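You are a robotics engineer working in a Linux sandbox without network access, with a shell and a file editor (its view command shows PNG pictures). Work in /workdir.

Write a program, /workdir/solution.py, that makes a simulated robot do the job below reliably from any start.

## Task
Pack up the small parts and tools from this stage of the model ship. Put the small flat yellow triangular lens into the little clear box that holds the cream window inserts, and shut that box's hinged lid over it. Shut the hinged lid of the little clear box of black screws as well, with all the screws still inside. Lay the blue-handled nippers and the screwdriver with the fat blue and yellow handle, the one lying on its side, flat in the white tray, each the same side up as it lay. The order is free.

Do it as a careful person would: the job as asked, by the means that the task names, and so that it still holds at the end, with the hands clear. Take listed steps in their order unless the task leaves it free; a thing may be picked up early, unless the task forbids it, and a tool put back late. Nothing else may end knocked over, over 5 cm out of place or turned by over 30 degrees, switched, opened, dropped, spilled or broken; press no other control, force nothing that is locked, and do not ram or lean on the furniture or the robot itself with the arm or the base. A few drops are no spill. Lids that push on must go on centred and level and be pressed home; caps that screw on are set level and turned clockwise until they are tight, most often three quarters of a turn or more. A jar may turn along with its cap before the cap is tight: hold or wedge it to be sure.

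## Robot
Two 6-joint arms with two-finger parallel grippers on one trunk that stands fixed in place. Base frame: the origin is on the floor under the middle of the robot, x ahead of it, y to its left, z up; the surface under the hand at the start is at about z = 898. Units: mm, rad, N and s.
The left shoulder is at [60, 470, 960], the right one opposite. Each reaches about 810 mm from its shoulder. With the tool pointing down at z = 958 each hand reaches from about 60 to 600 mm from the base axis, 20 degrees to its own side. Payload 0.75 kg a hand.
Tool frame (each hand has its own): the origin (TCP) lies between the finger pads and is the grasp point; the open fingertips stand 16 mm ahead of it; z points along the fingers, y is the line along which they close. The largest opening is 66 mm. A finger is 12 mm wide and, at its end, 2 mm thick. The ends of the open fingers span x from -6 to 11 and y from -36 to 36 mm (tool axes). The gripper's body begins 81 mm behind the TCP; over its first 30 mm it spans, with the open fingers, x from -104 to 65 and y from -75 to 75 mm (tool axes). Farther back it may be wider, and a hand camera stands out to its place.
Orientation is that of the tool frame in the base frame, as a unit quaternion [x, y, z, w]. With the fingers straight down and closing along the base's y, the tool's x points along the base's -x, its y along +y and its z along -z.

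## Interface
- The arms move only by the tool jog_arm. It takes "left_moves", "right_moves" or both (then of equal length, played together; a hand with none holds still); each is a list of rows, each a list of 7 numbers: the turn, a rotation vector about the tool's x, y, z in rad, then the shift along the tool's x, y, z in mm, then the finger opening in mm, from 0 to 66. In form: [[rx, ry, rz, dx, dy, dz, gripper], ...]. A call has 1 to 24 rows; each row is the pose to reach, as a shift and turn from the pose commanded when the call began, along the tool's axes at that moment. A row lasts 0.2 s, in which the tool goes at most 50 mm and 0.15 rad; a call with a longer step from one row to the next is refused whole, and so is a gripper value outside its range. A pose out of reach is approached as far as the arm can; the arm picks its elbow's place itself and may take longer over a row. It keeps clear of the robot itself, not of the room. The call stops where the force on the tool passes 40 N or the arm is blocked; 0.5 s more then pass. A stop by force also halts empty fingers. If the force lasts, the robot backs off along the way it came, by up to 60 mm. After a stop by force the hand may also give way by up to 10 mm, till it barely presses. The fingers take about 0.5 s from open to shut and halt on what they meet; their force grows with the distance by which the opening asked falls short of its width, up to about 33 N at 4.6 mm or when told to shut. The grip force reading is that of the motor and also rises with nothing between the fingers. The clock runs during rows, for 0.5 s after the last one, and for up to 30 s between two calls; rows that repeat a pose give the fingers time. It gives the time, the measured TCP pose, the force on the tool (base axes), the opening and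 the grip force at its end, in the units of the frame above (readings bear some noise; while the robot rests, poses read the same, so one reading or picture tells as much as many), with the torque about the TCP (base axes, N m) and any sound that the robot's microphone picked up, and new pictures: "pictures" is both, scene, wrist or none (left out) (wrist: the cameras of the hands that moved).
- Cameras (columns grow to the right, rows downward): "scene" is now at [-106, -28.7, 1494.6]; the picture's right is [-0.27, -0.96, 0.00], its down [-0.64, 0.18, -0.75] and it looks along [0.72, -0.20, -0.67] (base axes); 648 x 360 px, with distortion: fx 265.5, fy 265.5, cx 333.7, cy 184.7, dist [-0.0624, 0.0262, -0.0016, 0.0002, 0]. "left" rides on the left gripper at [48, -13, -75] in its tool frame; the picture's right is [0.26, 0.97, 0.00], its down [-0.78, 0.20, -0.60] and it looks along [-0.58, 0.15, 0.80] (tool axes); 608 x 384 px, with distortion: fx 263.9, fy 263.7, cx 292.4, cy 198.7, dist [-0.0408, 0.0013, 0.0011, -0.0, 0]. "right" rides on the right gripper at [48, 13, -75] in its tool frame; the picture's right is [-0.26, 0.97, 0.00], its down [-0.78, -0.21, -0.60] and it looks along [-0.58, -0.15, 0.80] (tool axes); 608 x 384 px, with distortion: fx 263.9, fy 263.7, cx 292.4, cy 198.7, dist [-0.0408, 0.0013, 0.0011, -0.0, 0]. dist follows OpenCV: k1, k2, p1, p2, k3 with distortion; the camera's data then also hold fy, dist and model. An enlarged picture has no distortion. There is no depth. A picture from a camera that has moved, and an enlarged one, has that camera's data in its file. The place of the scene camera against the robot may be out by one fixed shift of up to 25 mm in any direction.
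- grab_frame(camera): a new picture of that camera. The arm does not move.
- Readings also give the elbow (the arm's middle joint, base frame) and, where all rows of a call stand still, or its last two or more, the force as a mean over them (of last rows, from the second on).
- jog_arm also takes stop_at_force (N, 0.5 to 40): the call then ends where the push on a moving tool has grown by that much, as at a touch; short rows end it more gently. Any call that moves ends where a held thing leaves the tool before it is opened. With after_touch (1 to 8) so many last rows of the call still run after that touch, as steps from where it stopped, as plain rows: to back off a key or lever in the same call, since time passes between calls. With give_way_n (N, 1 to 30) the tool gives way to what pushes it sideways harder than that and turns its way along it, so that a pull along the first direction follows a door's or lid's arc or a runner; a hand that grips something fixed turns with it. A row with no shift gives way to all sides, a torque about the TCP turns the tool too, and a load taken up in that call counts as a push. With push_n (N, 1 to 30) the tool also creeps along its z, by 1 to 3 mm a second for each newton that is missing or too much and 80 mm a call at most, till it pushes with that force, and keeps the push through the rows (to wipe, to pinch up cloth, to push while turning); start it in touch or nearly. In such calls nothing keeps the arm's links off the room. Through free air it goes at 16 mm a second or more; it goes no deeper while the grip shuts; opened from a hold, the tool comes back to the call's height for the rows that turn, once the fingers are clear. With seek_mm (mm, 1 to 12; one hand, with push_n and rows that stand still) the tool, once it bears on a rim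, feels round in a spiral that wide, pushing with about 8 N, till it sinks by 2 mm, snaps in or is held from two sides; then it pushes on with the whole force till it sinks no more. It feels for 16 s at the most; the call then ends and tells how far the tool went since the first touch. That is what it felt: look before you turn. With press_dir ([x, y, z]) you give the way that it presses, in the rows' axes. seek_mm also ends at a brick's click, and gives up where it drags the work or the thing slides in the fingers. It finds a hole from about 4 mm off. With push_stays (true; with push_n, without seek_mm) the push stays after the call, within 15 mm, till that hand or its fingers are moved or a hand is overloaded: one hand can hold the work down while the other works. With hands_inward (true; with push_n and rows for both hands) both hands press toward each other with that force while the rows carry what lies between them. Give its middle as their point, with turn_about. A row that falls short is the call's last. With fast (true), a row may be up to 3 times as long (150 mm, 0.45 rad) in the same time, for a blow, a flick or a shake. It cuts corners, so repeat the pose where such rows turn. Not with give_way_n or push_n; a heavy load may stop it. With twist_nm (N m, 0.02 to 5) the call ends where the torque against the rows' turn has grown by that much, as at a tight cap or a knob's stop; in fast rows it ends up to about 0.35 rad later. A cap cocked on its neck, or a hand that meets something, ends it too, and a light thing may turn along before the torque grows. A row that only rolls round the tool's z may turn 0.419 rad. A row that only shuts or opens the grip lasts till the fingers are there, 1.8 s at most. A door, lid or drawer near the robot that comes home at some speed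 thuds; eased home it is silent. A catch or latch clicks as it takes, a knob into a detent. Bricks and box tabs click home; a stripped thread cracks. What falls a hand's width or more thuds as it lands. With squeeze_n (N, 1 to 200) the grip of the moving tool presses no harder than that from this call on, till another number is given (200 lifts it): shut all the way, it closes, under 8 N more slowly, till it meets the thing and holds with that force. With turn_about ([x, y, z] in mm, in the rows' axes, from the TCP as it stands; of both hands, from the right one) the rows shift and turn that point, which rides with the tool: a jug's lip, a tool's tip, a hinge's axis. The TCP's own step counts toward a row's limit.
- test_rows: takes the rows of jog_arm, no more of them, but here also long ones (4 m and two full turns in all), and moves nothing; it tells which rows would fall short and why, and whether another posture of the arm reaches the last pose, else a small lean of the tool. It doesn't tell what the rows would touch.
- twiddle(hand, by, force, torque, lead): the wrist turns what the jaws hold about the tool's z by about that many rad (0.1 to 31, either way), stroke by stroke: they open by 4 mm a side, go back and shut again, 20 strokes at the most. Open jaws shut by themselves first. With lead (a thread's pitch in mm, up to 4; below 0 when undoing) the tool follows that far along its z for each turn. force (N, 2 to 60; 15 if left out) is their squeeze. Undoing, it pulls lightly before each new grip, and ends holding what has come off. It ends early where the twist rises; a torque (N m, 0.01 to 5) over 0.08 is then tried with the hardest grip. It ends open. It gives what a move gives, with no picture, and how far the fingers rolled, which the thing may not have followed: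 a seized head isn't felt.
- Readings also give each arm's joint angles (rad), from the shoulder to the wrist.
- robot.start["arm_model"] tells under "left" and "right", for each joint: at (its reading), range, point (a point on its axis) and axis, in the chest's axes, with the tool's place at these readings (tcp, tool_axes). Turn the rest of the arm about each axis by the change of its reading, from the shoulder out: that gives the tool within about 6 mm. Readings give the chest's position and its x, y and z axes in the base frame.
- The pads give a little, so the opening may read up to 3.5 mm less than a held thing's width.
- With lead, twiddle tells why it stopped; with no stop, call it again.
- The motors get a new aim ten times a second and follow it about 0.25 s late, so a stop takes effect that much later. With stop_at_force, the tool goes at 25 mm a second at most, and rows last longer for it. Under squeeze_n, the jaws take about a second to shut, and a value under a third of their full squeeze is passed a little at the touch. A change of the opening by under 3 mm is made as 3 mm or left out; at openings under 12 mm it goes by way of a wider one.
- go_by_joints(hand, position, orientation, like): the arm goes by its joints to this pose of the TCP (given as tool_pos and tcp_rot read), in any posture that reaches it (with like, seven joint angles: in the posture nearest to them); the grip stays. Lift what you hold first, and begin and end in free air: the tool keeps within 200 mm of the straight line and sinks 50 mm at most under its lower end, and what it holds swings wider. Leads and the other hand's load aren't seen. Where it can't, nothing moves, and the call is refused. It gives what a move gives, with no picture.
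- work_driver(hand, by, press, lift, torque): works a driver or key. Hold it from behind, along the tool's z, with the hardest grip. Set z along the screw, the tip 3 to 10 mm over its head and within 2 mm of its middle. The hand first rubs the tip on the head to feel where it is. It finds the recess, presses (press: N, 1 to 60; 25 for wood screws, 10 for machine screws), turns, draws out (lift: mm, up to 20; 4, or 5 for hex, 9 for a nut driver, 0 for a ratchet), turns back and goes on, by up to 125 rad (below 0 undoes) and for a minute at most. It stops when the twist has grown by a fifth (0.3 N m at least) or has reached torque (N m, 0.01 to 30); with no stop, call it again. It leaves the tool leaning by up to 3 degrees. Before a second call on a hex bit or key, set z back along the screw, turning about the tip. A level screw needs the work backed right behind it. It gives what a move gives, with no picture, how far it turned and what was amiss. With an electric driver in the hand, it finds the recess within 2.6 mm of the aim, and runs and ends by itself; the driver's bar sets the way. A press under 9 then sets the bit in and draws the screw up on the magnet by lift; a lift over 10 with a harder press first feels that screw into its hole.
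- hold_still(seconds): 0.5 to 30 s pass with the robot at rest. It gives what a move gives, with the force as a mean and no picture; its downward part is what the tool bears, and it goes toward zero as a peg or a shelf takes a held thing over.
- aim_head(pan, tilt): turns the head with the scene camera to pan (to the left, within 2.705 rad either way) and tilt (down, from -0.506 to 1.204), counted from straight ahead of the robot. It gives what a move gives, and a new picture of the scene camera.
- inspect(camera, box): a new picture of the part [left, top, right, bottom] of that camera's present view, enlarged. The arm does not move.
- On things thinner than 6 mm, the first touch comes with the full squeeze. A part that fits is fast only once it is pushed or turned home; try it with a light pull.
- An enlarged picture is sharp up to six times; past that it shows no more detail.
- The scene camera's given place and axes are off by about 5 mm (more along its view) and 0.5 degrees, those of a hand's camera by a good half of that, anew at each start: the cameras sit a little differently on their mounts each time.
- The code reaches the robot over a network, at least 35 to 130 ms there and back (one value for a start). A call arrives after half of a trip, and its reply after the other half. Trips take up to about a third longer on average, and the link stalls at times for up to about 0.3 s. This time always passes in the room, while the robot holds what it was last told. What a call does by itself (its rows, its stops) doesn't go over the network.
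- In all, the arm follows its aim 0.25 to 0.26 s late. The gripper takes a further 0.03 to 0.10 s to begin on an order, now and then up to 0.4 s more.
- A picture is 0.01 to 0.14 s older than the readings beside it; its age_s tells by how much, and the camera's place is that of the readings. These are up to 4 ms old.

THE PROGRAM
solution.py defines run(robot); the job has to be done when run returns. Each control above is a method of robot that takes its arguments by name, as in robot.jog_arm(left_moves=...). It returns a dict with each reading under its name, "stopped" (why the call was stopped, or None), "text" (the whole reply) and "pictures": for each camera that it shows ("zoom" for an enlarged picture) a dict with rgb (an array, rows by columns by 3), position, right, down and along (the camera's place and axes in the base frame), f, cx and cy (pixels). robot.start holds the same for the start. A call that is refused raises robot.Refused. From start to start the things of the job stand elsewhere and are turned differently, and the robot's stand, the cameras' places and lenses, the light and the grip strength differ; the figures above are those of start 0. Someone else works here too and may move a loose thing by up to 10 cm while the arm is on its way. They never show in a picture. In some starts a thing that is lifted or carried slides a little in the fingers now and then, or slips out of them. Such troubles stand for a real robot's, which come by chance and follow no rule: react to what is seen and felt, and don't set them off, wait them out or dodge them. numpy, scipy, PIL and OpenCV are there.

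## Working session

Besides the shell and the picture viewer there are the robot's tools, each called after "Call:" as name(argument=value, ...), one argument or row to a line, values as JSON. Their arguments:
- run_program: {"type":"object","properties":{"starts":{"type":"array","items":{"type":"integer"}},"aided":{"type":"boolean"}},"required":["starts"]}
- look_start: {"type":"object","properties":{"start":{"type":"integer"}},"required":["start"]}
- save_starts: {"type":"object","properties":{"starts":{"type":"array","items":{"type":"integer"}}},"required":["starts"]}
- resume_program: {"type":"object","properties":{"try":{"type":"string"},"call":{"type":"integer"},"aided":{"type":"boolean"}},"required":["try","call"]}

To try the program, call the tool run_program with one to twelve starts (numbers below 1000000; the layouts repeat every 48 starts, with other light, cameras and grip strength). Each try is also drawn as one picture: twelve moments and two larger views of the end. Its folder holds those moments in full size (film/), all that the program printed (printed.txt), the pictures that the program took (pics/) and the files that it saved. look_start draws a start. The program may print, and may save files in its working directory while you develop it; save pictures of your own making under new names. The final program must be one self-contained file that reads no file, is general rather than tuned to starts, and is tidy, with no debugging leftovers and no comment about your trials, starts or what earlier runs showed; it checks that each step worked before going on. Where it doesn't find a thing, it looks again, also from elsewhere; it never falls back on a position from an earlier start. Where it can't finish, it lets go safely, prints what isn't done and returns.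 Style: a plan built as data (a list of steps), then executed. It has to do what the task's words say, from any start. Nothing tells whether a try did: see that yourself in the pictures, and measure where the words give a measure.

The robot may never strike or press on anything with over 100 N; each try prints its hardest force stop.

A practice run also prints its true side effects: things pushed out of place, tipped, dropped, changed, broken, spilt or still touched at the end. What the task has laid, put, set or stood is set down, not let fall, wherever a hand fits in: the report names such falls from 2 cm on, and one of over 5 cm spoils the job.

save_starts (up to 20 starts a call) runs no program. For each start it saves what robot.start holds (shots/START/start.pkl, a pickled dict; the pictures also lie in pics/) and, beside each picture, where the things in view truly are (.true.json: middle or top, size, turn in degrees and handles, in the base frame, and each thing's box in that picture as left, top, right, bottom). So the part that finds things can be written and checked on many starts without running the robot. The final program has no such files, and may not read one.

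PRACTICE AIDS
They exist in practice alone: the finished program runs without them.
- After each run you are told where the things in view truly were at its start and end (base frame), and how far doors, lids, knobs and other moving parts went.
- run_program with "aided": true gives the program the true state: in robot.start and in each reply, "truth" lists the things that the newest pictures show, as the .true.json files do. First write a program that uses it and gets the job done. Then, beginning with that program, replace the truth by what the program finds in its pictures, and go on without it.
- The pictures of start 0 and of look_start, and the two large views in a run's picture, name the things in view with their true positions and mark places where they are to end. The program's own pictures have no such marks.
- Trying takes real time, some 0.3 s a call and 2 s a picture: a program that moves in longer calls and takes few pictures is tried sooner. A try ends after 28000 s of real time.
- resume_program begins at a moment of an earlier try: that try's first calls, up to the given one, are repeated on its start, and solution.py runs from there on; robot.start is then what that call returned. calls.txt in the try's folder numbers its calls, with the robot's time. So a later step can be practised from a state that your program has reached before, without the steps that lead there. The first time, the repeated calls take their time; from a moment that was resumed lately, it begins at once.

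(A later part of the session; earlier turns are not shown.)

```bash
cd /workdir && cat src/d_cal.py src/e_shapes.py src/f_see.py
```

```text
# ---------------------------------------------------------------- calibration

def parked(arm):
    return Pose([210, 430 * arm.side, 1110], tool_axes(np.pi / 2))


TILES = [(x, y) for x, ys in ((555, (270, 0, -270)), (400, (330, 110, -110, -330)), (260, (230, 0, -230))) for y in ys]


def sight_bench(arm, bench):
    """Takes the hand over the bench in several postures and locates its camera in each."""
    s, sightings = arm.side, []
    for x, y, z, closing, lean, roll in ((370, 240, 1060, 0, 0, 0), (340, 310, 1025, 1.1, 0, 0),
                                         (400, 190, 1025, -1.3, 0, 0.15), (390, 60, 1030, -0.7, 0.45, 0),
                                         (330, 20, 1020, 0.3, 0, -0.2), (440, 110, 1020, -0.2, 0.1, 0),
                                         (300, 150, 1020, -2.2, 0.1, 0), (380, 270, 1020, 0, 0.3, 0.2)):
        arm.go([Pose([x, y * s, z], tool_axes(np.pi / 2 + s * closing, lean, roll * s))], speed=200)
        view = arm.view()
        found = bench.locate(view, (10, 0.04) if sightings else (20, 0.1))
        if found:
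            arm.learn(found[0], found[3] + np.diag([1.0] * 3 + [0.002] * 3) ** 2 / 9)
            sightings.append((arm.q, found[1], found[2]))
    if len(sightings) < 3:
        raise Trouble(f"the {arm.name} hand's camera doesn't recognise the bench")
    return sightings


def calibrate(arms, sightings, scene):
    """Fits the errors of both arms and of the scene camera to all sightings; gives that camera's true pose."""
    data = []
    for number, arm in enumerate(arms):
        for q, rays, points in sightings[number]:
            pick = np.linspace(0, len(rays) - 1, 40).astype(int)
            data.append((number, q, rays[pick], (points[pick] - scene.p) @ scene.R))
    doubt = np.r_[Arm.DOUBT, Arm.DOUBT, [15.0] * 3, [0.007] * 3]

    def misfit(x):
        errors = x * doubt
        eye = scene.nudged(errors[36:])
        gaps = [hit(arms[n].camera_at(q, errors[18 * n:18 * n + 18]), rays) - hit(eye, seen)
                for n, q, rays, seen in data]
        return np.r_[np.concatenate(gaps)[:, :2].ravel() / 0.8, x / 3]
    fit = least_squares(misfit, np.r_[arms[0].errors, arms[1].errors, np.zeros(6)] / doubt,
                        loss="soft_l1", max_nfev=15)
    for number, arm in enumerate(arms):
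        own = np.s_[18 * number:18 * number + 18]
        arm.errors = fit.x[own] * Arm.DOUBT
        arm.cov = 4 * np.linalg.inv(fit.jac[:, own].T @ fit.jac[:, own]) * np.outer(Arm.DOUBT, Arm.DOUBT)
    return scene.nudged(fit.x[36:] * doubt[36:])


# ---------------------------------------------------------------- shapes of the things, in their own frames

def along(corners, step):
    """Points on the line through the corners."""
    corners = np.asarray(corners, float)
    pieces = [np.linspace(a, b, int(np.linalg.norm(b - a) / step) + 1, endpoint=False)
              for a, b in zip(corners, corners[1:])]
    return np.vstack(pieces + [corners[-1:]])


def loop(half_x, half_y, radius, z):
    """A closed, level rectangle with round corners."""
    points = [(sx * (half_x - radius) + radius * np.cos(a), sy * (half_y - radius) + radius * np.sin(a), z)
              for k, (sx, sy) in enumerate(((1, 1), (-1, 1), (-1, -1), (1, -1)))
              for a in (k + np.linspace(0, 1, 4)) * np.pi / 2]
    return np.array(points + points[:1])


def plate(half_x, half_y, z, step=4.0):
    xs, ys = (np.linspace(-half, half, int(2 * half / step) + 2) for half in (half_x, half_y))
    return np.array([(x, y, z) for x in xs for y in ys])


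def rod(stations, height, side=1.0):
    """Rings about a level line; a station is (x, y, radius)."""
    stations, angles = np.asarray(stations, float), np.linspace(0, 2 * np.pi, 16, endpoint=False)
    rings = []
    for (x, y, radius), (dx, dy) in zip(stations, np.gradient(stations[:, :2], axis=0)):
        across = np.array([-dy, dx, 0]) / np.hypot(dx, dy)
        rings.append([x, y, height] + radius * (np.outer(np.cos(angles), across) + np.outer(np.sin(angles), UP)))
    return np.vstack(rings) * [1, side, 1]


class Shape:
    """parts: (layer, points) that pictures show, each a convex body or, for "rim", a thin light line.
    skin: points all over its surface. level: the height at which it is sought from above."""

    def __init__(self, parts, skin, level, period=2 * np.pi):
        self.parts, self.skin, self.level, self.period = parts, np.vstack(skin), level, period


LENS_CORNERS = np.array([[-9.9, -5.7, 0], [12.3, -5.7, 0], [-2.4, 11.3, 0]])
DRIVER_HANDLE = [(-62.5, 0, 8.5), (-57, 0, 11), (-50, 0, 12.2), (-23, 0, 12.2), (-8.5, 0, 10)]
DRIVER_COLLAR = [(-8.5, 0, 10), (0, 0, 10), (13, 0, 5.5)]
NIPPER_HANDLE = [(x, y, 3.5) for x, y in ((17.7, 8.8), (40, 21), (60, 32.4), (70, 36.6), (80, 39.3), (108.3, 44.2))]
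NIPPER_HEAD = [(-23, 3, 2), (-14, 4, 4), (0, 2, 4.5), (16, 8, 3.5)]
TRAY_FLOOR, INSERTS = 3.5, 7.0              # heights of the floor of the tray and of the tops of the inserts


def lens_shape(face=1):
    body = np.vstack([LENS_CORNERS, LENS_CORNERS + 2 * UP]) * [face, 1, 1]
    return Shape([("yellow", body)], [along(body[[0, 1, 2, 0, 3, 4, 5, 3]], 2)], 1.0)


def driver_shape():
    shaft = [(13, 0, 1.4), (62.5, 0, 1.4)]
    return Shape([("blue", rod(DRIVER_HANDLE, 12.2)), ("yellow", rod(DRIVER_COLLAR, 12.2))],
                 [rod(along(part, 3), 12.2) for part in (DRIVER_HANDLE, DRIVER_COLLAR, shaft)], 12.0)


def nippers_shape():
    """The origin is under the rivet, x runs between the handles."""
    rods = [rod(NIPPER_HANDLE, 4.3, side) for side in (1, -1)]
    return Shape([("blue", points[16 * k:16 * k + 32]) for points in rods for k in range(len(NIPPER_HANDLE) - 1)],
                 [rod(along(part, 3), 4.3, side) for part in (NIPPER_HANDLE, NIPPER_HEAD) for side in (1, -1)], 4.5)


def tray_shape():
    body = np.vstack([loop(79.5, 59.5, 10, 20), loop(79, 59, 10, 4), loop(77, 57, 8, 1)])
    walls = [along(loop(half, half - 20, 9, z), 3) for half, z in
             ((80, 20), (77.5, 20), (77.5, 16), (77.5, 12), (77, 8), (80, 14), (80, 8), (79, 3))]
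    return Shape([("light", body)], walls, 12.0, np.pi)


class Case:
    """A clear box, its hinge on its +y side; a lid's frame has the hinge as its x axis and the free edge at -y."""

    LID = 5.5                                       # how thick a lid is

    def __init__(self, half, height, bead):
        self.half, self.height, self.bead = half, height, bead      # bead: where in a lid its light line runs
        self.reach = 2 * half + 2                   # from the hinge to the free edge
        self.rim = loop(half, half, 4.5, height - 0.5)
        self.lid_rim = loop(half, half, 4.5, bead) - [0, half + 1.5, 0]

    def lid(self, angle):
        return Pose([0, self.half + 1.5, self.height], turn([-angle, 0, 0]))

    def lid_shape(self, angle):
        free_sides = self.lid(angle)(self.lid_rim[7:])
        return Shape([("rim", free_sides)], [free_sides], self.height)

    def shape(self, angle=None):
        outer = self.half + 0.5
        skin = [along(loop(outer, outer, 4.5, z), 3) for z in np.linspace(1, self.height, 5)]
        if angle is None:
            return Shape([("rim", self.rim)], skin, self.height, np.pi / 2)
        skin += [self.lid(angle)(plate(outer, outer, z) - [0, self.half + 1.5, 0]) for z in (0, self.LID)]
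        return Shape([("rim", self.rim), ("rim", self.lid(angle)(self.lid_rim))], skin, self.height)


FINGER = ((16, -1, 8.7, 1.7), (-22, -24, 13, 19), (-31, -29, 22, 24), (-44, -36, 25, 29), (-75, -30, 22, 29))
TIP = np.array([3.8, 0.0, 16.0])            # midway between the fingertips, in the tool's frame


def finger_sections(opening, side):
    """FINGER lists, along the tool's z, the least and greatest x of a finger and its thickness."""
    return np.array([[(x, side * (opening / 2 + y), z) for x, y in ((low, 0), (high, 0), (high, thick), (low, thick))]
                     for z, low, high, thick in FINGER])


@functools.lru_cache(None)
def hand_skin(opening):
    """Points on the fingers, the gripper's body and the camera, in the tool's frame."""
    skin = [plate(85, 76, -81, 12) + [-20, 0, 0], plate(10, 22, -72, 5) + [54, 0, 0]]
    for side in (1, -1):
        corners = finger_sections(opening, side).reshape(len(FINGER), 12)
        for ring in along(corners, 6).reshape(-1, 4, 3):
            skin.append(along(ring[[0, 1, 2, 3, 0]], 3 if ring[0, 2] > -10 else 6))
    return np.vstack(skin)


# ---------------------------------------------------------------- finding things in pictures

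LEVELS = {"yellow": 0.5, "blue": 0.25, "light": 0.62}       # from where on a pixel counts as such
EDGES = {"yellow": (0.12, 0.38), "blue": (0.14, 0.19), "light": (0.1, 0.17), "rim": (0.07, 0.3)}    # least step, value
ON_BENCH = np.array([10, 10, 0, 0, 0, 0.2])                 # how far a fit may shift and turn a thing


def from_above(views, layer, grid, height):
    """A top view of one layer, from 0 to 1, put together from all the views."""
    total, count = np.zeros(grid.shape, np.float32), np.zeros(grid.shape, np.float32)
    points = grid.points(height)
    for view in views:
        if layer == "rim":
            light = view.layers["light"]
            size = int(np.clip(2 * view.f[0] / (view.pose.p[2] - BENCH), 2, 12))
            ridges = cv2.morphologyEx(light, cv2.MORPH_TOPHAT, np.ones((2 * size + 1,) * 2, np.uint8))
            image = blur(np.clip((ridges - 0.08) / 0.2, 0, 1), size / 3)
        else:
            image = blur((view.layers[layer] > LEVELS[layer]).astype(np.float32), 1.0)
        seen = view.sees(points)
        total += view.sample(image, points) * seen
        count += seen
    return total / np.maximum(count, 1)


def stencil(shape, layer, yaw, step, half):
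    """What the shape adds to a top view: positive on it, negative around it."""
    on, near = np.zeros((2, 2 * half + 1, 2 * half + 1), np.uint8)
    for kind, points in shape.parts:
        cells = np.round(16 * ((points @ about("z", yaw).T)[:, 1::-1] / step + half)).astype(np.int32)
        if kind == "rim":
            cv2.polylines(on, [cells], True, 255, 1, cv2.LINE_AA, 4)
        else:
            cv2.fillConvexPoly(on if kind == layer else near, cv2.convexHull(cells), 255, cv2.LINE_8, 4)
    beside = grow(on, int(11 / step)) & ~grow(on | near, int(3 / step))
    return (on / on.sum() - beside / beside.sum()).astype(np.float32)


def candidates(shape, views, low, high, count):
    """The poses within a rectangle of the bench at which the shape fits best, seen from above."""
    size = max(np.linalg.norm(points[:, :2], axis=1).max() for _, points in shape.parts)
    step = 1.0 if size < 20 else 1.5 if size < 50 else 2.5
    half = int((size + 12) / step)
    grid = Grid(np.subtract(low, half * step), np.add(high, (half + 2) * step), step)
    tops = {layer: from_above(views, layer, grid, shape.level) for layer in {layer for layer, _ in shape.parts}}
    yaws = np.linspace(0, shape.period, int(shape.period * min(size, 60) / 1.5 / step), endpoint=False)
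    best, best_yaw = -np.inf, 0.0
    for yaw in yaws:
        score = sum(cv2.matchTemplate(top, stencil(shape, layer, yaw, step, half), cv2.TM_CCORR)
                    for layer, top in tops.items()) / len(tops)
        best, best_yaw = np.maximum(best, score), np.where(score > best, yaw, best_yaw)
    peaks = np.argwhere((best == ndimage.maximum_filter(best, 7)) & (best > 0.08))
    peaks = sorted(map(tuple, peaks), key=lambda cell: -best[cell])[:count]
    return [lying(*grid.xy(np.add(cell, half)), best_yaw[cell]) for cell in peaks]


def outline(shape, pose, view):
    """For each layer, the points of the shape that make its outline in the view, and their normals there."""
    found = {}
    hulls = [(layer, points if layer == "rim" else points[cv2.convexHull(
        view.project(pose(points)).astype(np.float32), returnPoints=False)[:, 0]]) for layer, points in shape.parts]
    for layer, corners in hulls:
        line = along(corners if layer == "rim" else np.vstack([corners, corners[:1]]), 2.0)
        points, ends = (line[1:] + line[:-1]) / 2, view.project(pose(line))
        normals = np.diff(ends, axis=0)[:, ::-1] * [1, -1]
        normals /= np.linalg.norm(normals, axis=1, keepdims=True) + 1e-9
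        lengths = np.linalg.norm(np.diff(line, axis=0), axis=1)
        keep = np.diff(np.floor(np.r_[0, np.cumsum(lengths)] / 1.5)) > 0
        for other_layer, other in hulls:
            if "rim" not in (layer, other_layer) and other is not corners:
                hull = view.project(pose(other)).astype(np.float32)
                beyond = view.project(pose(points)) + 1.5 * normals
                keep &= [cv2.pointPolygonTest(hull, tuple(pixel), False) < 0 for pixel in beyond]
        found.setdefault(layer, []).append(np.c_[points, normals][keep])
    return {layer: np.vstack(rows) for layer, rows in found.items()}


def edges(shape, pose, view, search):
    """Seeks the outline across itself, so many mm to either side. Gives the points in sight, their normals,
    the pixels at which they were found (nan if not) and the pixels per mm."""
    rows = []
    for layer, marks in outline(shape, pose, view).items():
        marks = marks[view.sees(pose(marks[:, :3]))] if len(marks) else marks
        if not len(marks):
            continue
        world, normals = pose(marks[:, :3]), marks[:, 3:]
        scale = view.f[0] / ((world - view.pose.p) @ view.pose.R[:, 2])[:, None]
        offsets = np.linspace(-search, search, 41) * scale
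        pixels = view.project(world)

        least_step, least_inside = EDGES[layer]
        image = view.layers["light" if layer == "rim" else layer]

        def profile(shift):
            uv = (pixels[:, None] + (offsets + shift)[..., None] * normals[:, None]).astype(np.float32)
            return cv2.remap(image, uv[..., 0], uv[..., 1], cv2.INTER_LINEAR, borderMode=cv2.BORDER_REPLICATE)
        if layer == "rim":
            gap = np.maximum(1.6 * scale, 2.2)
            response = (profile(0) - np.maximum(profile(-gap), profile(gap))) * (profile(0) > least_inside)
        else:
            gap = np.maximum(0.6 * scale, 1.3)
            response = (profile(-gap) - profile(gap)) * (profile(-2 * gap) > least_inside)
        top = (response * np.exp(-0.7 * np.linspace(-1, 1, 41) ** 2)).argmax(1)
        each = np.arange(len(top))
        places = pixels + offsets[each, top][:, None] * normals
        places[(response[each, top] < least_step) | (top % 40 == 0)] = np.nan
        rows.append(np.c_[marks, places, scale])
    rows = np.vstack(rows) if rows else np.zeros((0, 8))
    return rows[:, :3], rows[:, 3:5], rows[:, 5:7], rows[:, 7]


def misses(pose, view, seen):
    """How far (mm) each point of the outline lies from the edge that was found for it."""
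    points, normals, places, scale = seen
    return ((view.project(pose(points)) - places) * normals).sum(1) / scale


def support(shape, pose, views):
    """The share of the outline in sight that the views bear out, less if little of it is in sight."""
    gaps = np.concatenate([misses(pose, view, edges(shape, pose, view, 2.5)) for view in views] + [[]])
    return np.sum(np.exp(-np.nan_to_num(gaps, nan=9.0) ** 2 / 2.0)) / max(len(gaps), 22)


def share(views, layer, points):
    """The share of the points in sight that lie in broad patches of that layer."""
    hits = []
    for view in views:
        size = int(3 * view.f[0] / np.linalg.norm(points[0] - view.pose.p)) | 1
        patches = cv2.morphologyEx((view.layers[layer] > LEVELS[layer]).astype(np.float32), cv2.MORPH_OPEN,
                                   np.ones((size, size), np.uint8))
        hits.extend(view.sample(patches, points)[view.sees(points)])
    return np.mean(hits) if hits else 0.0


def fit(shape, pose, views, freedom=ON_BENCH, searches=(6.0, 3.5, 2.0, 1.5), pivot=Pose()):
    """Moves the pose till the outline lies on the edges, by about the freedom along and about the axes
    of the pivot, a frame in the shape."""
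    free = np.flatnonzero(freedom)
    x = np.zeros(len(free))

    def moved(x):
        return pose @ pivot @ Pose().nudged(np.eye(6)[:, free] @ (x * freedom[free])) @ pivot.inv()
    for search in searches:
        seen = [edges(shape, moved(x), view, search) for view in views]

        def gaps(x):
            return np.nan_to_num(np.concatenate([misses(moved(x), *pair) for pair in zip(views, seen)]))
        for _ in range(3):
            now = gaps(x)
            slopes = np.array([(gaps(x + d) - now) / 1e-3 for d in 1e-3 * np.eye(len(x))]).T
            weights = 1 / (1 + (now / (0.35 * search)) ** 2) ** 2
            x = x - np.linalg.solve(slopes.T * weights @ slopes + np.eye(len(x)), slopes.T * weights @ now + x)
    return moved(x)
```

```bash
cd /workdir && cat src/g_things.py src/h_cell.py src/i_lids.py
```

```text
# ---------------------------------------------------------------- the things of the job

Grasp = collections.namedtuple("Grasp", "point closing width depth")    # depth: of the fingertips under the point


class Thing:
    SURE = 0.55                             # the least support at which it counts as found
    SQUEEZE, LEAN_COST, ROLLS = 200, 1.0, (0.0,)

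    def __init__(self, name, shape):
        self.name, self.shape, self.pose = name, shape, None

    def readings(self, guess, views):
        """Ways to lay the thing on the views near the guess: (support, the thing's attributes)."""
        pose = fit(self.shape, guess, views)
        return [(support(self.shape, pose, views), {"pose": pose})]

    def glances(self, guess, views):
        """The same for views from a hand, which show only a part of a thing that is known."""
        return self.readings(guess, views)

    def find(self, views, floor, near=None, glance=False):
        """Seeks it so near its last place, or everywhere; floor tells how high things lie at a point."""
        area = AREA if near is None else (self.pose.p[:2] - near, self.pose.p[:2] + near)
        guesses = candidates(self.shape, views, *area, 8 if near is None else 3)
        guesses = [guess.shifted(UP * floor(guess(self.shape.skin.mean(0)))) for guess in guesses]
        readings = []
        for guess in guesses if near is None else [self.pose] + guesses:
            showing = [view for view in views if view.sees(guess(self.shape.skin)).mean() > 0.1]
            readings += (self.glances if glance else self.readings)(guess, showing) if showing else []
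        self.score, state = max(readings, key=lambda reading: reading[0], default=(0.0, None))
        if self.score > self.SURE:
            vars(self).update(state)
        return self.score > self.SURE

    @property
    def skin(self):
        return self.pose(self.shape.skin)


class Tray(Thing):
    def glances(self, guess, views):
        """A hand over it sees little but its long sides, so this only checks that it has stayed."""
        pose = fit(self.shape, self.pose, views, np.array([0.2, 3, 0, 0, 0, 0.02]), (3.5, 2.0))
        return [(support(self.shape, pose, views), {"pose": pose})]


class Lens(Thing):
    SQUEEZE, LEAN_COST = 15, 2.0

    def readings(self, guess, views):
        """Its sides are so alike that each way round is tried, and either face up."""
        readings = []
        for face, third in itertools.product((1, -1), range(3)):
            shape = lens_shape(face)
            pose = fit(shape, guess @ Pose(R=about("z", third * 2 * np.pi / 3)), views)
            alone = 1 - 3 * share(views, "blue", pose(loop(18, 18, 12, 1)))
            readings.append((support(shape, pose, views) * alone, {"pose": pose, "shape": shape}))
        return readings

    def grasps(self):
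        """One finger on a corner, the other square across from it on a side."""
        corners = self.shape.parts[0][1][:3]
        for k in range(3):
            corner, a, b = np.roll(corners, k, axis=0)
            across = a + (b - a) * ((corner - a) @ (b - a)) / ((b - a) @ (b - a)) - corner
            yield Grasp(corner + across / 2 + UP, np.arctan2(across[1], across[0]), np.linalg.norm(across), 1.0)


class Nippers(Thing):
    ROLLS = (0.0, 0.17, -0.17)

    def grasps(self):
        """By one handle: gripped across both, they are a wedge and shoot out of the fingers."""
        for side in (1, -1):
            yield Grasp(np.array([38.0, 20.0 * side, 4.3]), np.pi / 2 + 0.51 * side, 7.0, 4.3)


class Driver(Thing):
    def grasps(self):
        yield Grasp(np.array([-28.0, 0, 12.2]), np.pi / 2, 24.4, 9.0)


class Box(Thing):
    def __init__(self, name, case, mark):
        super().__init__(name, case.shape())
        self.case, self.mark, self.angle, self.clicked = case, mark, None, False

    def ways(self, pose):
        """The four ways round that its square rim allows, the nearest to the last one first."""
        ways = [pose @ Pose(R=about("z", k * np.pi / 2)) for k in range(4)]
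        return sorted(ways, key=lambda way: abs((self.pose or pose).to(way)[5]))

    def as_shut(self, pose, views):
        """The rims of box and lid then run side by side, so the fit starts from several places."""
        shut = self.case.shape(0.0)
        fits = [fit(shut, self.ways(pose)[0].shifted([x, y, 0]), views, searches=(2.5, 1.5))
                for x, y in itertools.product((-2.5, 0, 2.5), repeat=2)]
        return max(((support(shut, each, views), each) for each in fits), key=lambda pair: pair[0])

    def readings(self, guess, views):
        pose = fit(self.shape, guess, views)
        rim = support(self.shape, pose, views)
        if rim < 0.4:
            return []
        lids = [(support(self.case.lid_shape(angle), way, views), angle, way)
                for way in self.ways(pose) for angle in np.radians(np.arange(15, 180, 3))]
        lid, angle, way = max(lids, key=lambda each: each[0])
        shut, shut_pose = self.as_shut(pose, views)
        found = [(shut - 0.05, 0.0, shut_pose)] + ([] if self.clicked else [(min(rim, lid + 0.15), angle, way)])
        return [(score * min(1.0, 0.3 + self.mark(self.case, way, angle, views)), {"pose": way, "angle": angle})
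                for score, angle, way in found]

    def glances(self, guess, views):
        pose = self.ways(fit(self.shape, guess, views))[0]
        score, pose = self.as_shut(pose, views) if self.angle == 0 else (support(self.shape, pose, views), pose)
        return [(score - min(0.01 * np.linalg.norm(pose.p - self.pose.p), 0.15), {"pose": pose})]

    @property
    def skin(self):
        return self.pose(self.case.shape(self.angle).skin)


def has_inserts(case, pose, angle, views):
    light = share(views, "light", pose(plate(21, 21, 6, 2)))
    return light / 0.1 if light < 0.6 else 0.0


def has_label(case, pose, angle, views):
    return share(views, "light", (pose @ case.lid(angle))(plate(17, 9, 4, 2) - [0, case.half + 2, 0])) / 0.3


# ---------------------------------------------------------------- the robot at its bench

OVER = 85.0                                 # fingertips so high pass over everything


def hover(pose, height=OVER):
    """The pose, drawn back along the fingers till their tips are so high."""
    return pose.shifted(pose.R[:, 2] * (BENCH + height - pose(TIP)[2]) / pose.R[2, 2])


def tips_at(point, axes):
    return Pose(point - axes @ TIP, axes)


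def room(pose, opening, obstacles):
    """The least gap (mm, up to 15) between the hand and the obstacles, or the bench for all but the fingers."""
    skin = hand_skin(round(opening))
    points = pose(skin)
    over_bench = points[skin[:, 2] < -20, 2].min() - BENCH - 3
    return min(obstacles.query(points, distance_upper_bound=15)[0].min(), over_bench, 15)


def crowding(gap):
    """What it costs to pass so near."""
    return np.inf if gap < 2.2 else 0.5 * max(10 - gap, 0) ** 2


def best_few(options, count):
    return sorted((option for option in options if option[0] < np.inf), key=lambda option: option[0])[:count]


def cheapest(options, further):
    """The best of the options (cost, choice), once the further cost of a choice, which is slow to get, is added."""
    best = (np.inf, None)
    for cost, choice in best_few(options, None):
        if cost >= best[0]:
            break
        total = cost + further(choice)
        if total < best[0]:
            best = (total, choice)
    return best


class Cell:
    """The arms, the map of the bench and what is known of the things on it."""

    def __init__(self, robot):
        self.robot = robot
        self.arms = [Arm(robot, "left"), Arm(robot, "right")]
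        self.lens = Lens("yellow lens", lens_shape())
        self.window_box = Box("box of window inserts", Case(26.5, 15, 4.7), has_inserts)
        self.screw_box = Box("box of screws", Case(24.5, 16, 0.7), has_label)
        self.nippers = Nippers("nippers", nippers_shape())
        self.driver = Driver("screwdriver", driver_shape())
        self.tray = Tray("tray", tray_shape())
        self.things = [self.tray, self.window_box, self.screw_box, self.lens, self.nippers, self.driver]
        self.missing = list(self.things)
        self.working = None                 # the one arm that is out of its parking place
        self.load = None                    # what it holds

    def calibrate(self):
        for arm in self.arms:
            arm.jump(parked(arm))
        self.fix = Pose()
        self.whole = View(self.robot.aim_head(pan=0.0, tilt=0.85)["pictures"]["scene"])
        tiles = self.tiles()
        self.bench, sightings = BenchMap(tiles), []
        for arm in self.arms:
            arm.jump(Pose([330, 300 * arm.side, 1080], tool_axes(np.pi / 2)))
            sightings.append(sight_bench(arm, self.bench))
            arm.go([parked(arm)], speed=200)
        self.fix = calibrate(self.arms, sightings, tiles[0].pose) @ tiles[0].pose.inv()
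        bare = self.fix(np.vstack([points for _, _, points in sum(sightings, [])]))
        self.strip = np.percentile(bare[:, 0], (0.5, 97))       # between these x the bench top is there, and bare
        self.whole, *tiles = (view.posed(self.fix @ view.pose) for view in [self.whole] + tiles)
        self.bench = BenchMap(tiles)
        for thing in self.things:
            thing.find(tiles, self.floor_for(thing))

    # -- looking

    def look(self, arm):
        """A picture from the hand, which also keeps the arm's model true."""
        view = arm.view()
        found = self.bench.locate(view, (3, 0.01))
        if found:
            arm.learn(found[0], found[3])
        return view.posed(arm.camera_at(arm.q))

    def zoom(self, point):
        """An enlarged picture of the scene camera about the point."""
        middle, size = self.whole.project(point), self.whole.size * self.whole.f[0] / 1250
        box = np.clip(np.r_[middle - size / 2, middle + size / 2], 0, np.tile(self.whole.size, 2))
        view = View(self.robot.inspect(camera="scene", box=[int(b) for b in box])["pictures"]["zoom"])
        return view.posed(self.fix @ view.pose)

    def tiles(self):
        return [self.zoom(at_height(xy, 0)) for xy in TILES]

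    def floor(self, point):
        """How high a thing lies at this point: in the tray, on the inserts or on the bench."""
        for holder, inside, height in ((self.tray, (77, 57), TRAY_FLOOR), (self.window_box, (25, 25), INSERTS)):
            if holder.pose and np.all(np.abs(holder.pose.inv()(point)[:2]) < inside):
                return height
        return 0.0

    def floor_for(self, thing):
        holders = {self.lens: (TRAY_FLOOR, INSERTS), self.nippers: (TRAY_FLOOR,), self.driver: (TRAY_FLOOR,)}
        return lambda point: self.floor(point) * (self.floor(point) in holders.get(thing, ()))

    def survey(self):
        """With the arms out of the way, finds each thing anew: where it was, or else anywhere."""
        self.park()
        views, tiles, self.missing = [], [], []
        for thing in self.things:
            if thing.pose and not any(view.sees(thing.skin).all() for view in views):
                views.append(self.zoom(thing.skin.mean(0)))
            if not (thing.pose and thing.find(views, self.floor_for(thing), near=25) and thing.score > 0.7):
                tiles = tiles or self.tiles()
                if not thing.find(tiles, self.floor_for(thing)):
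                    self.missing.append(thing)

    def need(self, *things):
        """Seeks what the scene camera doesn't show with the hands' cameras, from above."""
        places = itertools.product((330, 470), (0, 170, 330), self.arms)
        for x, y, arm in sorted(places, key=lambda place: place[2].name):
            lost = [thing for thing in things if thing in self.missing]
            if not lost:
                return
            pose = tips_at(at_height((x, y * arm.side), 130), tool_axes(np.pi / 2 - 0.6 * arm.side * (y < 100), x / 1500))
            if arm.strain([pose]) < np.inf:
                self.bring(arm, pose)
                view = self.look(arm)
                self.missing = [thing for thing in self.missing
                                if not (thing in lost and thing.find([view], self.floor_for(thing)))]
        if any(thing in self.missing for thing in things):
            raise Trouble("can't find the " + " or the ".join(thing.name for thing in things if thing in self.missing))

    def glance(self, arm, thing, near=20, view=None):
        """Brings a thing's pose up to date from the hand; it must be there, if enough of its place is in sight."""
        view = view or self.look(arm)
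        in_sight = len(edges(thing.shape, thing.pose, view, 2.5)[0])
        if in_sight > 20 and not thing.find([view], self.floor_for(thing), near, glance=True):
            raise Trouble(f"the {thing.name} isn't where it was")

    def obstacles(self, *but):
        skins = [thing.skin for thing in self.things if thing.pose and thing not in but]
        return cKDTree(np.vstack(skins + [np.zeros((1, 3))]))

    # -- moving

    def rise(self, arm):
        """Draws the hand back along its fingers till it is over everything."""
        if arm.tool(TIP)[2] < BENCH + OVER - 8:
            arm.follow([hover(arm.tool)], speed=80)

    def park(self):
        if self.working:
            self.rise(self.working)
            self.working.go([parked(self.working)], speed=200)
            self.working = None

    def bring(self, arm, pose):
        """Takes this hand, empty and open, to a pose over the things."""
        if self.working is not arm:
            self.park()
        self.working = arm
        self.rise(arm)
        arm.opening = 66.0
        arm.go([pose], speed=200, within=3)


# ---------------------------------------------------------------- shutting a lid

LEANS = np.radians(np.arange(-30, 41, 5))
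CLOSINGS = np.arange(24) * np.pi / 12


def behind_lid(box, axes, angle, inset=12.0, gap=0.0):
    """The pose at which the shut fingers are that gap from the back of the lid, so far in from its free edge."""
    case, lid = box.case, box.pose @ box.case.lid(angle)
    pose = tips_at(lid([0, inset - case.reach, 0]), axes)
    hand = (lid.inv() @ pose)(hand_skin(0))
    over = (np.abs(hand[:, 0]) < case.half + 2) & (hand[:, 1] > -case.reach - 2) & (hand[:, 1] < 0)
    return pose.shifted(lid.R[:, 2] * (case.LID + gap - hand[over, 2].min()))


def plan_push(cell, box):
    """The arm and the tool's axes for it, best with the camera over the box."""
    def poses(axes):
        start = behind_lid(box, axes, box.angle, gap=12)
        return [hover(start), start, behind_lid(box, axes, box.angle / 2), behind_lid(box, axes, 0.0, 7)]

    def further(choice):
        arm, axes = choice
        return arm.strain(poses(axes)) + crowding(min(room(pose, 0, obstacles) for pose in poses(axes)))
    obstacles = cell.obstacles(box)
    options = [(np.degrees(abs(lean)) + 10 + 10 * axes[:, 0] @ box.pose.R[:, 1], (arm, axes))
               for arm, lean, closing in itertools.product(cell.arms, LEANS, CLOSINGS)
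               for axes in [tool_axes(closing, lean)]
               if arm.strain([tips_at(box.pose([0, 0, 25]), axes)]) < np.inf]
    cost, choice = cheapest(options, further)
    if not choice:
        raise Trouble(f"no hand gets at the lid of the {box.name}")
    return choice


def shut_lid(cell, box):
    """Pushes the lid over from behind, along its arc, and presses its free edge till it clicks."""
    cell.need(box)
    arm, axes = plan_push(cell, box)
    cell.bring(arm, hover(behind_lid(box, axes, 0.0, 30)))
    cell.glance(arm, box)
    arm.heard, arm.opening = "", 0.0
    if box.angle > 0:
        arm.go([hover(behind_lid(box, axes, box.angle, gap=12))], speed=100)
        arm.grip(0.0)
        arm.go([behind_lid(box, axes, box.angle, gap=12)], speed=60, within=2.5)
        cell.glance(arm, box)
        for part in np.array_split(np.linspace(box.angle, 0.15, 14), 3):
            if arm.follow([behind_lid(box, axes, angle) for angle in part], speed=30):
                raise Trouble(f"the lid of the {box.name} didn't give way")
            if part[-1] > 0.3:
                cell.glance(arm, box, near=10)
    else:
        arm.grip(0.0)
    home = behind_lid(box, axes, 0.0, 7)
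    arm.go([home.shifted(9 * UP)], speed=40, within=2)
    for depth in range(-3, 17, 2):
        clicked = "click" in arm.heard
        if arm.follow([home.shifted(-depth * UP)], speed=25) or (clicked and depth > 0):
            break
    box.angle, box.clicked = 0.0, "click" in arm.heard
    cell.rise(arm)
    if not box.clicked:
        raise Trouble(f"the lid of the {box.name} didn't click")


def is_shut(cell, box):
    return box.clicked and box.angle == 0 and box not in cell.missing
```

```bash
cd /workdir && cat src/j_carry.py src/k_plan.py; cat build.sh; cat exp/spy3.py exp/devwrap.py exp/setup.py exp/spy2.py
```

```text
# ---------------------------------------------------------------- moving a thing

CARRY = 32.0                                # things are carried low: so high is their underside
PLAY = 12.0                                 # the fingers open by so much more than a thing is wide
IN_HAND = np.array([2, 0.3, 0.5, 0.02, 0.1, 0.02])      # how readily a thing shifts and turns between the pads
Pick = collections.namedtuple("Pick", "arm grasp flip lean roll")


def gripping(thing, pick):
    """The tool's pose for that pick. Leaning fingers reach lowest with one corner, which goes to a thin thing."""
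    grasp = pick.grasp
    axes = tool_axes(thing.pose.yaw + grasp.closing + pick.flip, pick.lean, pick.roll)
    corner = np.clip(pick.lean / 0.25, -1, 1) * 3.4 * (grasp.depth < 2)
    pose = Pose(thing.pose(grasp.point) - axes @ (TIP + [corner, 0, 0]), axes)
    lowest = pose([finger_sections(grasp.width + PLAY, side)[0] for side in (1, -1)])[..., 2].min()
    depth = min(grasp.depth + abs(pick.roll) * grasp.width, grasp.point[2])
    return pose.shifted(axes[:, 2] * (thing.pose(grasp.point)[2] - depth - lowest) / axes[2, 2])


class Load:
    """A thing in a hand. hold is its pose in the tool's frame, as if level; seen is that pose with any droop."""

    def __init__(self, thing, pick, tool):
        self.thing, self.arm, self.grasp = thing, pick.arm, pick.grasp
        self.opening = self.grasp.width + PLAY - 3
        hold = tool.inv() @ thing.pose
        self.gripped = self.hold = self.seen = hold.shifted([0, -hold(self.grasp.point)[1], 0])

    @property
    def held(self):
        return self.grasp.width - 5 < self.arm.width < self.grasp.width + 3

    @property
    def skin(self):
        return self.seen(self.thing.shape.skin)

    def lifted(self, pose):
        """The tool's pose, raised till the thing is at the height for carrying."""
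        return pose.shifted(UP * (BENCH + CARRY - pose(self.skin)[:, 2].min()))

    def gap(self, pose, obstacles):
        """How near the hand or the thing comes to the obstacles."""
        return min(room(pose, self.opening, obstacles),
                   obstacles.query(pose(self.skin[::3]), distance_upper_bound=15)[0].min())

    def examine(self, cell):
        """Makes sure that it is still held, and sees how; gives the picture, in which it hides what is behind it."""
        view = cell.look(self.arm)
        if not self.held:
            raise Trouble(f"the {self.thing.name} slipped out of the fingers")
        shape, tool = self.thing.shape, self.arm.tool
        pivot = Pose(self.grasp.point, about("z", self.grasp.closing - np.pi / 2))
        slides = [Pose([x, 0, 0], about("y", droop)) for x, droop in ((0, 0), (6, 0), (-6, 0), (0, 0.2), (0, -0.2))]
        starts = [self.gripped @ pivot @ slide @ pivot.inv() for slide in slides] + [self.seen]
        fits = [fit(shape, tool @ start, [view], IN_HAND, (4.0, 2.5, 1.5), pivot) for start in starts]
        scores = np.array([support(shape, pose, [view]) for pose in fits])
        scores[0] += 0.05
        if scores.max() > 0.6:
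            self.seen = tool.inv() @ fits[scores.argmax()]
            axes = self.hold.R @ about("z", (self.hold.inv() @ self.seen).yaw)
            self.hold = Pose(self.seen(self.grasp.point) - axes @ self.grasp.point, axes)
        view.hide([(tool @ self.seen)(points) for _, points in shape.parts])
        self.score = scores.max()
        return view


def route(load, start, end, obstacles):
    """A level way between two poses, straight or round an open lid, that turns about the upright: (cost, poses)."""
    spin = np.arctan2(end.R[1, 1], end.R[0, 1]) - np.arctan2(start.R[1, 1], start.R[0, 1])
    side = np.cross(UP, end.p - start.p) / (np.linalg.norm((end.p - start.p)[:2]) + 1e-6)

    def way(spin, via):
        tilt = rotvec((about("z", spin) @ start.R).T @ end.R)
        line = along([start.p, *via, end.p], 20)
        steps = np.linspace(0, 1, max(len(line), int(abs(spin) / 0.25) + 2))
        places = np.array([np.interp(steps, np.linspace(0, 1, len(line)), axis) for axis in line.T]).T
        return [Pose(p, about("z", t * spin) @ start.R @ turn(t * tilt)) for t, p in zip(steps, places)]

    def further(poses):
        strain = load.arm.strain(poses)
        return strain if strain == np.inf else strain + crowding(min(load.gap(pose, obstacles) for pose in poses[1:]))
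    vias = [[]] + [[end.p + 75 * heading(a)] for a in np.arange(8) * np.pi / 4]
    vias += [[start.p + 90 * side * s, end.p + 90 * side * s] for s in (1, -1)]
    vias += [[start.p + UP * (OVER - CARRY), end.p + UP * (OVER - CARRY)]]
    options = [(abs(angle) + 8 * len(via) + 60 * any(p[2] > start.p[2] + 40 for p in via), way(angle, via))
               for angle in (wrap(spin), wrap(spin) - np.copysign(2 * np.pi, wrap(spin))) for via in vias]
    return cheapest(options, further)


def awkwardness(arm, pose):
    """The strain on the arm in going down to the pose."""
    return np.inf if arm.strain([pose]) == np.inf else arm.strain([hover(pose), pose, pose.shifted(CARRY * UP)])


def tightness(pose, opening, obstacles):
    """The cost of what is near the hand as it goes down to the pose."""
    return crowding(min(room(each, opening, obstacles) for each in (pose, hover(pose, 30), hover(pose, 60))))


def plan_place(load, start, places, obstacles):
    """The best of the places for the load: (cost, (the tool's pose there, the way to it))."""
    ways = {}

    def further(pose):
        cost = tightness(pose, load.opening, obstacles)
        if cost < np.inf:
            trip, ways[pose] = route(load, load.lifted(start), load.lifted(pose), obstacles)
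            return cost + trip
        return cost
    options = [(cost + awkwardness(load.arm, pose), pose) for cost, pose in places(load.hold)]
    cost, pose = cheapest(best_few(options, 25), further)
    return cost, (pose, ways.get(pose))


def picks_of(arm, thing):
    """All picks, with what they cost anywhere: best are upright fingers, the camera over the bulk of the thing."""
    for each in itertools.product(thing.grasps(), (0, np.pi), LEANS, thing.ROLLS):
        pick = Pick(arm, *each)
        blind = gripping(thing, pick).inv()(thing.skin.mean(0))[0] < -5
        yield thing.LEAN_COST * np.degrees(abs(pick.lean)) + 150 * abs(pick.roll) + 6 * blind, pick


def plan_pick(cell, thing, places):
    """The pick from which one of the places is reached best: (cost, pick)."""
    obstacles = cell.obstacles(thing)

    def further(pick):
        pose = gripping(thing, pick)
        cost = tightness(pose, pick.grasp.width + PLAY, obstacles)
        return cost if cost == np.inf else cost + plan_place(Load(thing, pick, pose), pose, places, obstacles)[0]
    options = [best_few([(cost + awkwardness(arm, gripping(thing, pick)), pick) for cost, pick in picks_of(arm, thing)], 16)
               for arm in cell.arms]
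    return cheapest(sum(options, []), further)


def take(cell, thing, pick):
    """Looks twice on the way down, then grips the thing and lifts it."""
    arm, pose = pick.arm, gripping(thing, pick)
    cell.bring(arm, hover(pose))
    for height in (thing.skin[:, 2].max() - BENCH + 14, None):
        cell.glance(arm, thing)
        picks = [pick._replace(grasp=grasp, flip=flip) for grasp in thing.grasps() for flip in (0, np.pi)]
        pick = min(picks, key=lambda each: np.linalg.norm(pose.to(gripping(thing, each))[3:]))
        pose = gripping(thing, pick)
        if room(pose, pick.grasp.width + PLAY, cell.obstacles(thing)) < 2:
            raise Trouble(f"there is no room for the fingers at the {thing.name}")
        if height:
            arm.opening = pick.grasp.width + PLAY
            arm.go([hover(pose, height + 12), hover(pose, height)], speed=80, within=1.5)
    if pose(TIP)[2] > thing.pose.p[2] + 2.9 + 2 * abs(pick.lean):
        arm.go([pose], speed=40, within=1.2)
    else:
        arm.go([hover(pose, pose(TIP)[2] - BENCH + 5)], speed=40, within=0.8)
        arm.set_down(pose)
    arm.grip(0.0, squeeze_n=thing.SQUEEZE)
    arm.send([arm.command] * 4)
    load = Load(thing, pick, arm.tool)
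    if not load.held:
        raise Trouble(f"the fingers missed the {thing.name}")
    cell.load = load
    arm.go([arm.tool.shifted(5 * UP), load.lifted(pose)], speed=50)


def deliver(cell, places, *holders):
    """Carries the load to the best of the places, looks at what is to hold it, and sets it down."""
    load = cell.load
    arm, thing = load.arm, load.thing

    def corrected(pose):
        view = load.examine(cell)
        for holder in holders:
            cell.glance(arm, holder, view=view)
        return min((each for _, each in places(load.hold)), key=lambda each: np.linalg.norm(pose.to(each) * MM))
    load.examine(cell)
    _, (pose, way) = plan_place(load, arm.tool, places, cell.obstacles(thing))
    if not pose:
        raise Trouble(f"there is no way to the place for the {thing.name}")
    arm.go(way, speed=100, within=4)
    pose = corrected(pose)
    arm.go([load.lifted(pose), pose.shifted(12 * UP)], speed=50, within=2)
    pose = corrected(pose)
    arm.go([pose.shifted(5 * UP)], speed=40, within=1.2)
    if arm.follow([pose], speed=25):
        raise Trouble(f"the {thing.name} met something on its way down")
    release(cell)


def release(cell):
    load, cell.load = cell.load, None
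    arm, thing = load.arm, load.thing
    arm.grip(load.opening)
    left = arm.tool @ load.hold
    thing.pose = lying(*left.p[:2], left.yaw).shifted(UP * cell.floor_for(thing)(left(thing.shape.skin.mean(0))))
    arm.follow([arm.tool.shifted(6 * UP), hover(arm.tool.shifted(6 * UP), 45)], speed=50)


def free_places(cell, thing):
    """Poses for the thing on the bare bench, clear of the other things: (cost, pose)."""
    skin, others = thing.shape.skin[::9], cKDTree(cell.obstacles(thing).data[:, :2])
    near, far = cell.strip
    for x, y, yaw in itertools.product(np.arange(near, far, 30), range(-180, 181, 30), CLOSINGS[::2]):
        target = lying(x, y, yaw) @ Pose(-skin.mean(0) * [1, 1, 0])
        points = target(skin)[:, :2]
        gap = others.query(points, distance_upper_bound=35)[0].min()
        if near < points[:, 0].min() and points[:, 0].max() < far and gap > 15:
            yield max(35 - gap, 0), target


def by_target(targets):
    return lambda hold: [(cost, target @ hold.inv()) for cost, target in targets]


def halfway(cell, thing, places):
    """Places on the bench, each at the cost of taking the thing on from there to one of the given places."""
    onward, obstacles = [], cell.obstacles(thing)
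    for arm in cell.arms:
        for cost, pick in best_few(picks_of(arm, thing), 60):
            hold = gripping(thing, pick).inv() @ thing.pose
            ends = best_few([(extra + awkwardness(arm, pose), pose) for extra, pose in best_few(places(hold), 150)], 25)
            cost += cheapest(ends, lambda pose: tightness(pose, pick.grasp.width + PLAY, obstacles))[0]
            onward.append((cost, (arm, hold)))
    targets = [(cost + cheapest(onward, lambda way: awkwardness(way[0], target @ way[1].inv()))[0], target)
               for cost, target in free_places(cell, thing)]
    return by_target(best_few(targets, 400))


def let_go(cell):
    """Ends a step that went wrong: sets down what is held, on the free bench if it can, and frees the fingers."""
    load, arm = cell.load, cell.working
    if load and load.held:
        try:
            arm.follow([load.lifted(arm.tool)], speed=50)
            spare = [(cost + np.linalg.norm(arm.tool.p - pose.p) / 5, pose) for cost, pose in free_places(cell, load.thing)]
            deliver(cell, by_target([(0.0, load.thing.pose)] + best_few(spare, 100)))
        except Trouble:
            lowest = arm.tool(load.skin)[:, 2].min() - BENCH
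            arm.follow([arm.tool.shifted(-UP * lowest * load.held)], speed=25, stop_at_force=15)
            if cell.load:
                release(cell)
    elif arm and 0 < arm.width < 50:
        arm.grip(arm.width + 8)
    cell.load = None


def put(cell, thing, places, *holders):
    """Takes the thing to its holder or, where that is too awkward, to a place from which it is easier."""
    cell.need(thing, *holders)
    cost, pick = plan_pick(cell, thing, places)
    if cost > 110:
        between = halfway(cell, thing, places)
        in_two, first = plan_pick(cell, thing, between)
        if in_two + 40 < cost:
            take(cell, thing, first)
            return deliver(cell, between)
    if not pick:
        raise Trouble(f"no hand can take the {thing.name} to the {holders[0].name}")
    take(cell, thing, pick)
    return deliver(cell, places, *holders)


# ---------------------------------------------------------------- where the things go

def put_lens(cell):
    box = cell.window_box

    def places(hold):
        for lean, closing, front in itertools.product(LEANS[::2], CLOSINGS, (2, 7)):
            pose = tips_at(box.pose([0, -front, 0]), tool_axes(closing, lean))
            lowest = pose(np.vstack([hold(cell.lens.shape.skin), [[-1, 0, 16], [8.7, 0, 16]]]))[:, 2].min()
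            tilt = np.degrees(np.arccos(np.clip((pose @ hold).R[2, 2], -1, 1)))
            yield tilt + 0.3 * np.degrees(abs(lean)) + front, pose.shifted(UP * (BENCH + INSERTS + 1.5 - lowest))
    put(cell, cell.lens, places, box)


def in_box(cell):
    lens, box = cell.lens, cell.window_box
    return not {lens, box} & set(cell.missing) and np.abs(box.pose.inv()(lens.skin)[:, :2]).max() < box.case.half + 1


def put_nippers(cell):
    def places(hold):
        for yaw in (0, np.pi):
            yield 0.0, cell.tray.pose @ Pose(TRAY_FLOOR * UP, about("z", yaw)) @ Pose([-43, 0, 0]) @ hold.inv()
    put(cell, cell.nippers, places, cell.tray)


def put_driver(cell):
    def places(hold):
        for slant in (0.11, -0.11):
            yield 0.0, cell.nippers.pose @ Pose([76, 0, 0], about("z", np.pi + slant)) @ Pose([28, 0, 0]) @ hold.inv()
    put(cell, cell.driver, places, cell.tray, cell.nippers)


def in_tray(cell, thing):
    return not {thing, cell.tray} & set(cell.missing) and np.all(np.abs(cell.tray.pose.inv()(thing.skin)[:, :2]) < (78.5, 58.5))


# ---------------------------------------------------------------- the plan

Step = collections.namedtuple("Step", "name do done after", defaults=[lambda cell: True])

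PLAN = [
    Step("shut the box of screws", lambda cell: shut_lid(cell, cell.screw_box),
         lambda cell: is_shut(cell, cell.screw_box)),
    Step("put the lens in the box of inserts", put_lens, in_box),
    Step("shut the box of inserts", lambda cell: shut_lid(cell, cell.window_box),
         lambda cell: is_shut(cell, cell.window_box), after=in_box),
    Step("lay the nippers in the tray", put_nippers, lambda cell: in_tray(cell, cell.nippers)),
    Step("lay the screwdriver in the tray", put_driver, lambda cell: in_tray(cell, cell.driver),
         after=lambda cell: in_tray(cell, cell.nippers)),
]
ATTEMPTS = 5


def run(robot):
    cell = Cell(robot)
    cell.calibrate()
    cell.survey()
    attempts = collections.Counter()
    while True:
        due = [step for step in PLAN if not step.done(cell) and step.after(cell) and attempts[step] < ATTEMPTS]
        if not due:
            break
        attempts[due[0]] += 1
        try:
            due[0].do(cell)
        except Trouble as trouble:
            print(f"{due[0].name}: {trouble}")
            let_go(cell)
        cell.survey()
    for step in PLAN:
        if not step.done(cell):
            print("not done:", step.name)
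cd /workdir; cat src/*.py exp/setup.py exp/spy2.py exp/spy3.py exp/devwrap.py > solution.py; python3 -c "import solution" && rm -f out.txt
def _wrap3():
    global take,release,plan_pick,plan_push
    ex,tk,rl,pp,sd,pu=Load.examine,take,release,plan_pick,Arm.set_down,plan_push
    def e(s,c):
        b=s.gripped; v=ex(s,c); d=b.inv()@s.seen; g=s.grasp.point
        _LOG.append(('held',dict(tag='h%d'%c.robot.n,name=s.thing.name,p=(s.arm.tool@s.seen).p,R=(s.arm.tool@s.seen).R),{}))
        dbg(' held',c.robot.n,'%.2f'%s.score,'w',s.arm.width,'d',(s.seen(g)-b(g)).round(1),np.degrees(rotvec(s.seen.R@b.R.T)).round(1),'droop %.0f'%np.degrees(np.linalg.norm(s.hold.to(s.seen)[3:])))
        return v
    def t(c,th,pk):
        dbg('take',c.robot.n,th.name,pk.arm.name,'lean %.0f'%np.degrees(pk.lean),'roll %.0f flip %.0f'%(np.degrees(pk.roll),pk.flip),pk.grasp.point.round(0)); tk(c,th,pk)
    def r(c):
        l=c.load; P=l.arm.tool@l.hold; dbg('release',c.robot.n,(P.p-[0,0,BENCH]).round(1),'low %.1f'%(P(l.thing.shape.skin)[:,2].min()-BENCH)); rl(c)
    def p(c,th,pl):
        t0=__import__('time').process_time(); x=pp(c,th,pl); dbg(' plan',th.name,'%.0f'%x[0],'%.1fs'%(__import__('time').process_time()-t0)); return x
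    def s_(s,pose,*a):
        g=sd(s,pose,*a); dbg(' touch',pose.to(s.tool)[:3].round(1)); return g
    def u(c,b):
        x=pu(c,b); dbg('push',c.robot.n,b.name,x[0].name,'lean %.0f'%np.degrees(np.arccos(-x[1][2,2]))); return x
    global shut_lid
    sl=shut_lid
    def shut_lid(c,b):
        n0=len(_LOG)
        try: sl(c,b)
        finally:
            J=[r for n,k,r in _LOG[n0:] if n=='jog_arm']; h=c.working.name
            dbg(' lid',[(round(r[h+'_tool_pos'][2]),round(r[h+'_force'][2]),r.get('heard') or '') for r in J[-9:-1]])
    Load.examine,take,release,plan_pick,Arm.set_down,plan_push=e,t,r,p,s_,u
_wrap3()
def print(*a):
    dbg('!!',*a); _bi.print(*a)


# ---- development only
import pickle as _pk, builtins as _bi, traceback as _tb
_LOG=[]; _OUT=open('out.txt','w')
def dbg(*a):
    _bi.print(*a,file=_OUT); _OUT.flush()
class _Spy:
    def __init__(s,robot):
        s._r=robot; s.start=robot.start; s.Refused=robot.Refused; s.n=0; _LOG.append(('start',{},dict(robot.start)))
    def __getattr__(s,name):
        f=getattr(s._r,name)
        def g(**k):
            r=f(**k); s.n+=1; _LOG.append((name,k,r)); return r
        return g
_run=run
def run(robot):
    np.set_printoptions(precision=2,suppress=True,linewidth=190)
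    try: _run(_Spy(robot))
    except Exception: dbg(_tb.format_exc()); print(_tb.format_exc()[-600:])
    finally: _pk.dump(_LOG,open('log.pkl','wb'))
def keepcal(c): _LOG.append(('cal',dict(errors=[a.errors for a in c.arms],fix=(c.fix.p,c.fix.R)),{}))
def keep(a,v,tag):
    T=a.tool
    _LOG.append(('view',dict(tag=tag,h=a.name,rgb=v.rgb,clear=v.clear,f=v.f,c=v.centre,dist=v.dist,p=v.pose.p,R=v.pose.R,tp=T.p,tR=T.R,w=a.width,errors=a.errors),{}))
def _wrap():
    look,zoom,survey,cal,find,go=Cell.look,Cell.zoom,Cell.survey,Cell.calibrate,Thing.find,Arm.go
    def l(s,a):
        v=look(s,a); keep(a,v,'h%d'%s.robot.n); return v
    def z(s,p):
        v=zoom(s,p)
        if hasattr(s,'bench'): keep(s.arms[0],v,'z%d'%s.robot.n)
        return v
    def su(s):
        survey(s); dbg('== survey',s.robot.n,'missing',[t.name for t in s.missing])
    def c(s):
        cal(s); keepcal(s); dbg('strip',s.strip-s.tray.pose.p[0])
    def f(s,views,floor,near=None,glance=False):
        p=s.pose; r=find(s,views,floor,near,glance)
        d=p.to(s.pose) if p else np.zeros(6)
        if glance or not r or not p or np.abs(d[:2]).max()>1.5 or s.score<0.7:
            dbg(' glance' if glance else ' find',s.name[-8:],near,'%.2f'%s.score,s.pose and (s.pose.p-[0,0,BENCH]).round(1),s.pose and round(np.degrees(s.pose.yaw)),'d',d[:2].round(1),round(np.degrees(d[5]),1),'lid %d'%np.degrees(s.angle) if getattr(s,'angle',None) is not None else '')
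        return r
    Cell.look,Cell.zoom,Cell.survey,Cell.calibrate,Thing.find=l,z,su,c,f
_wrap()
```

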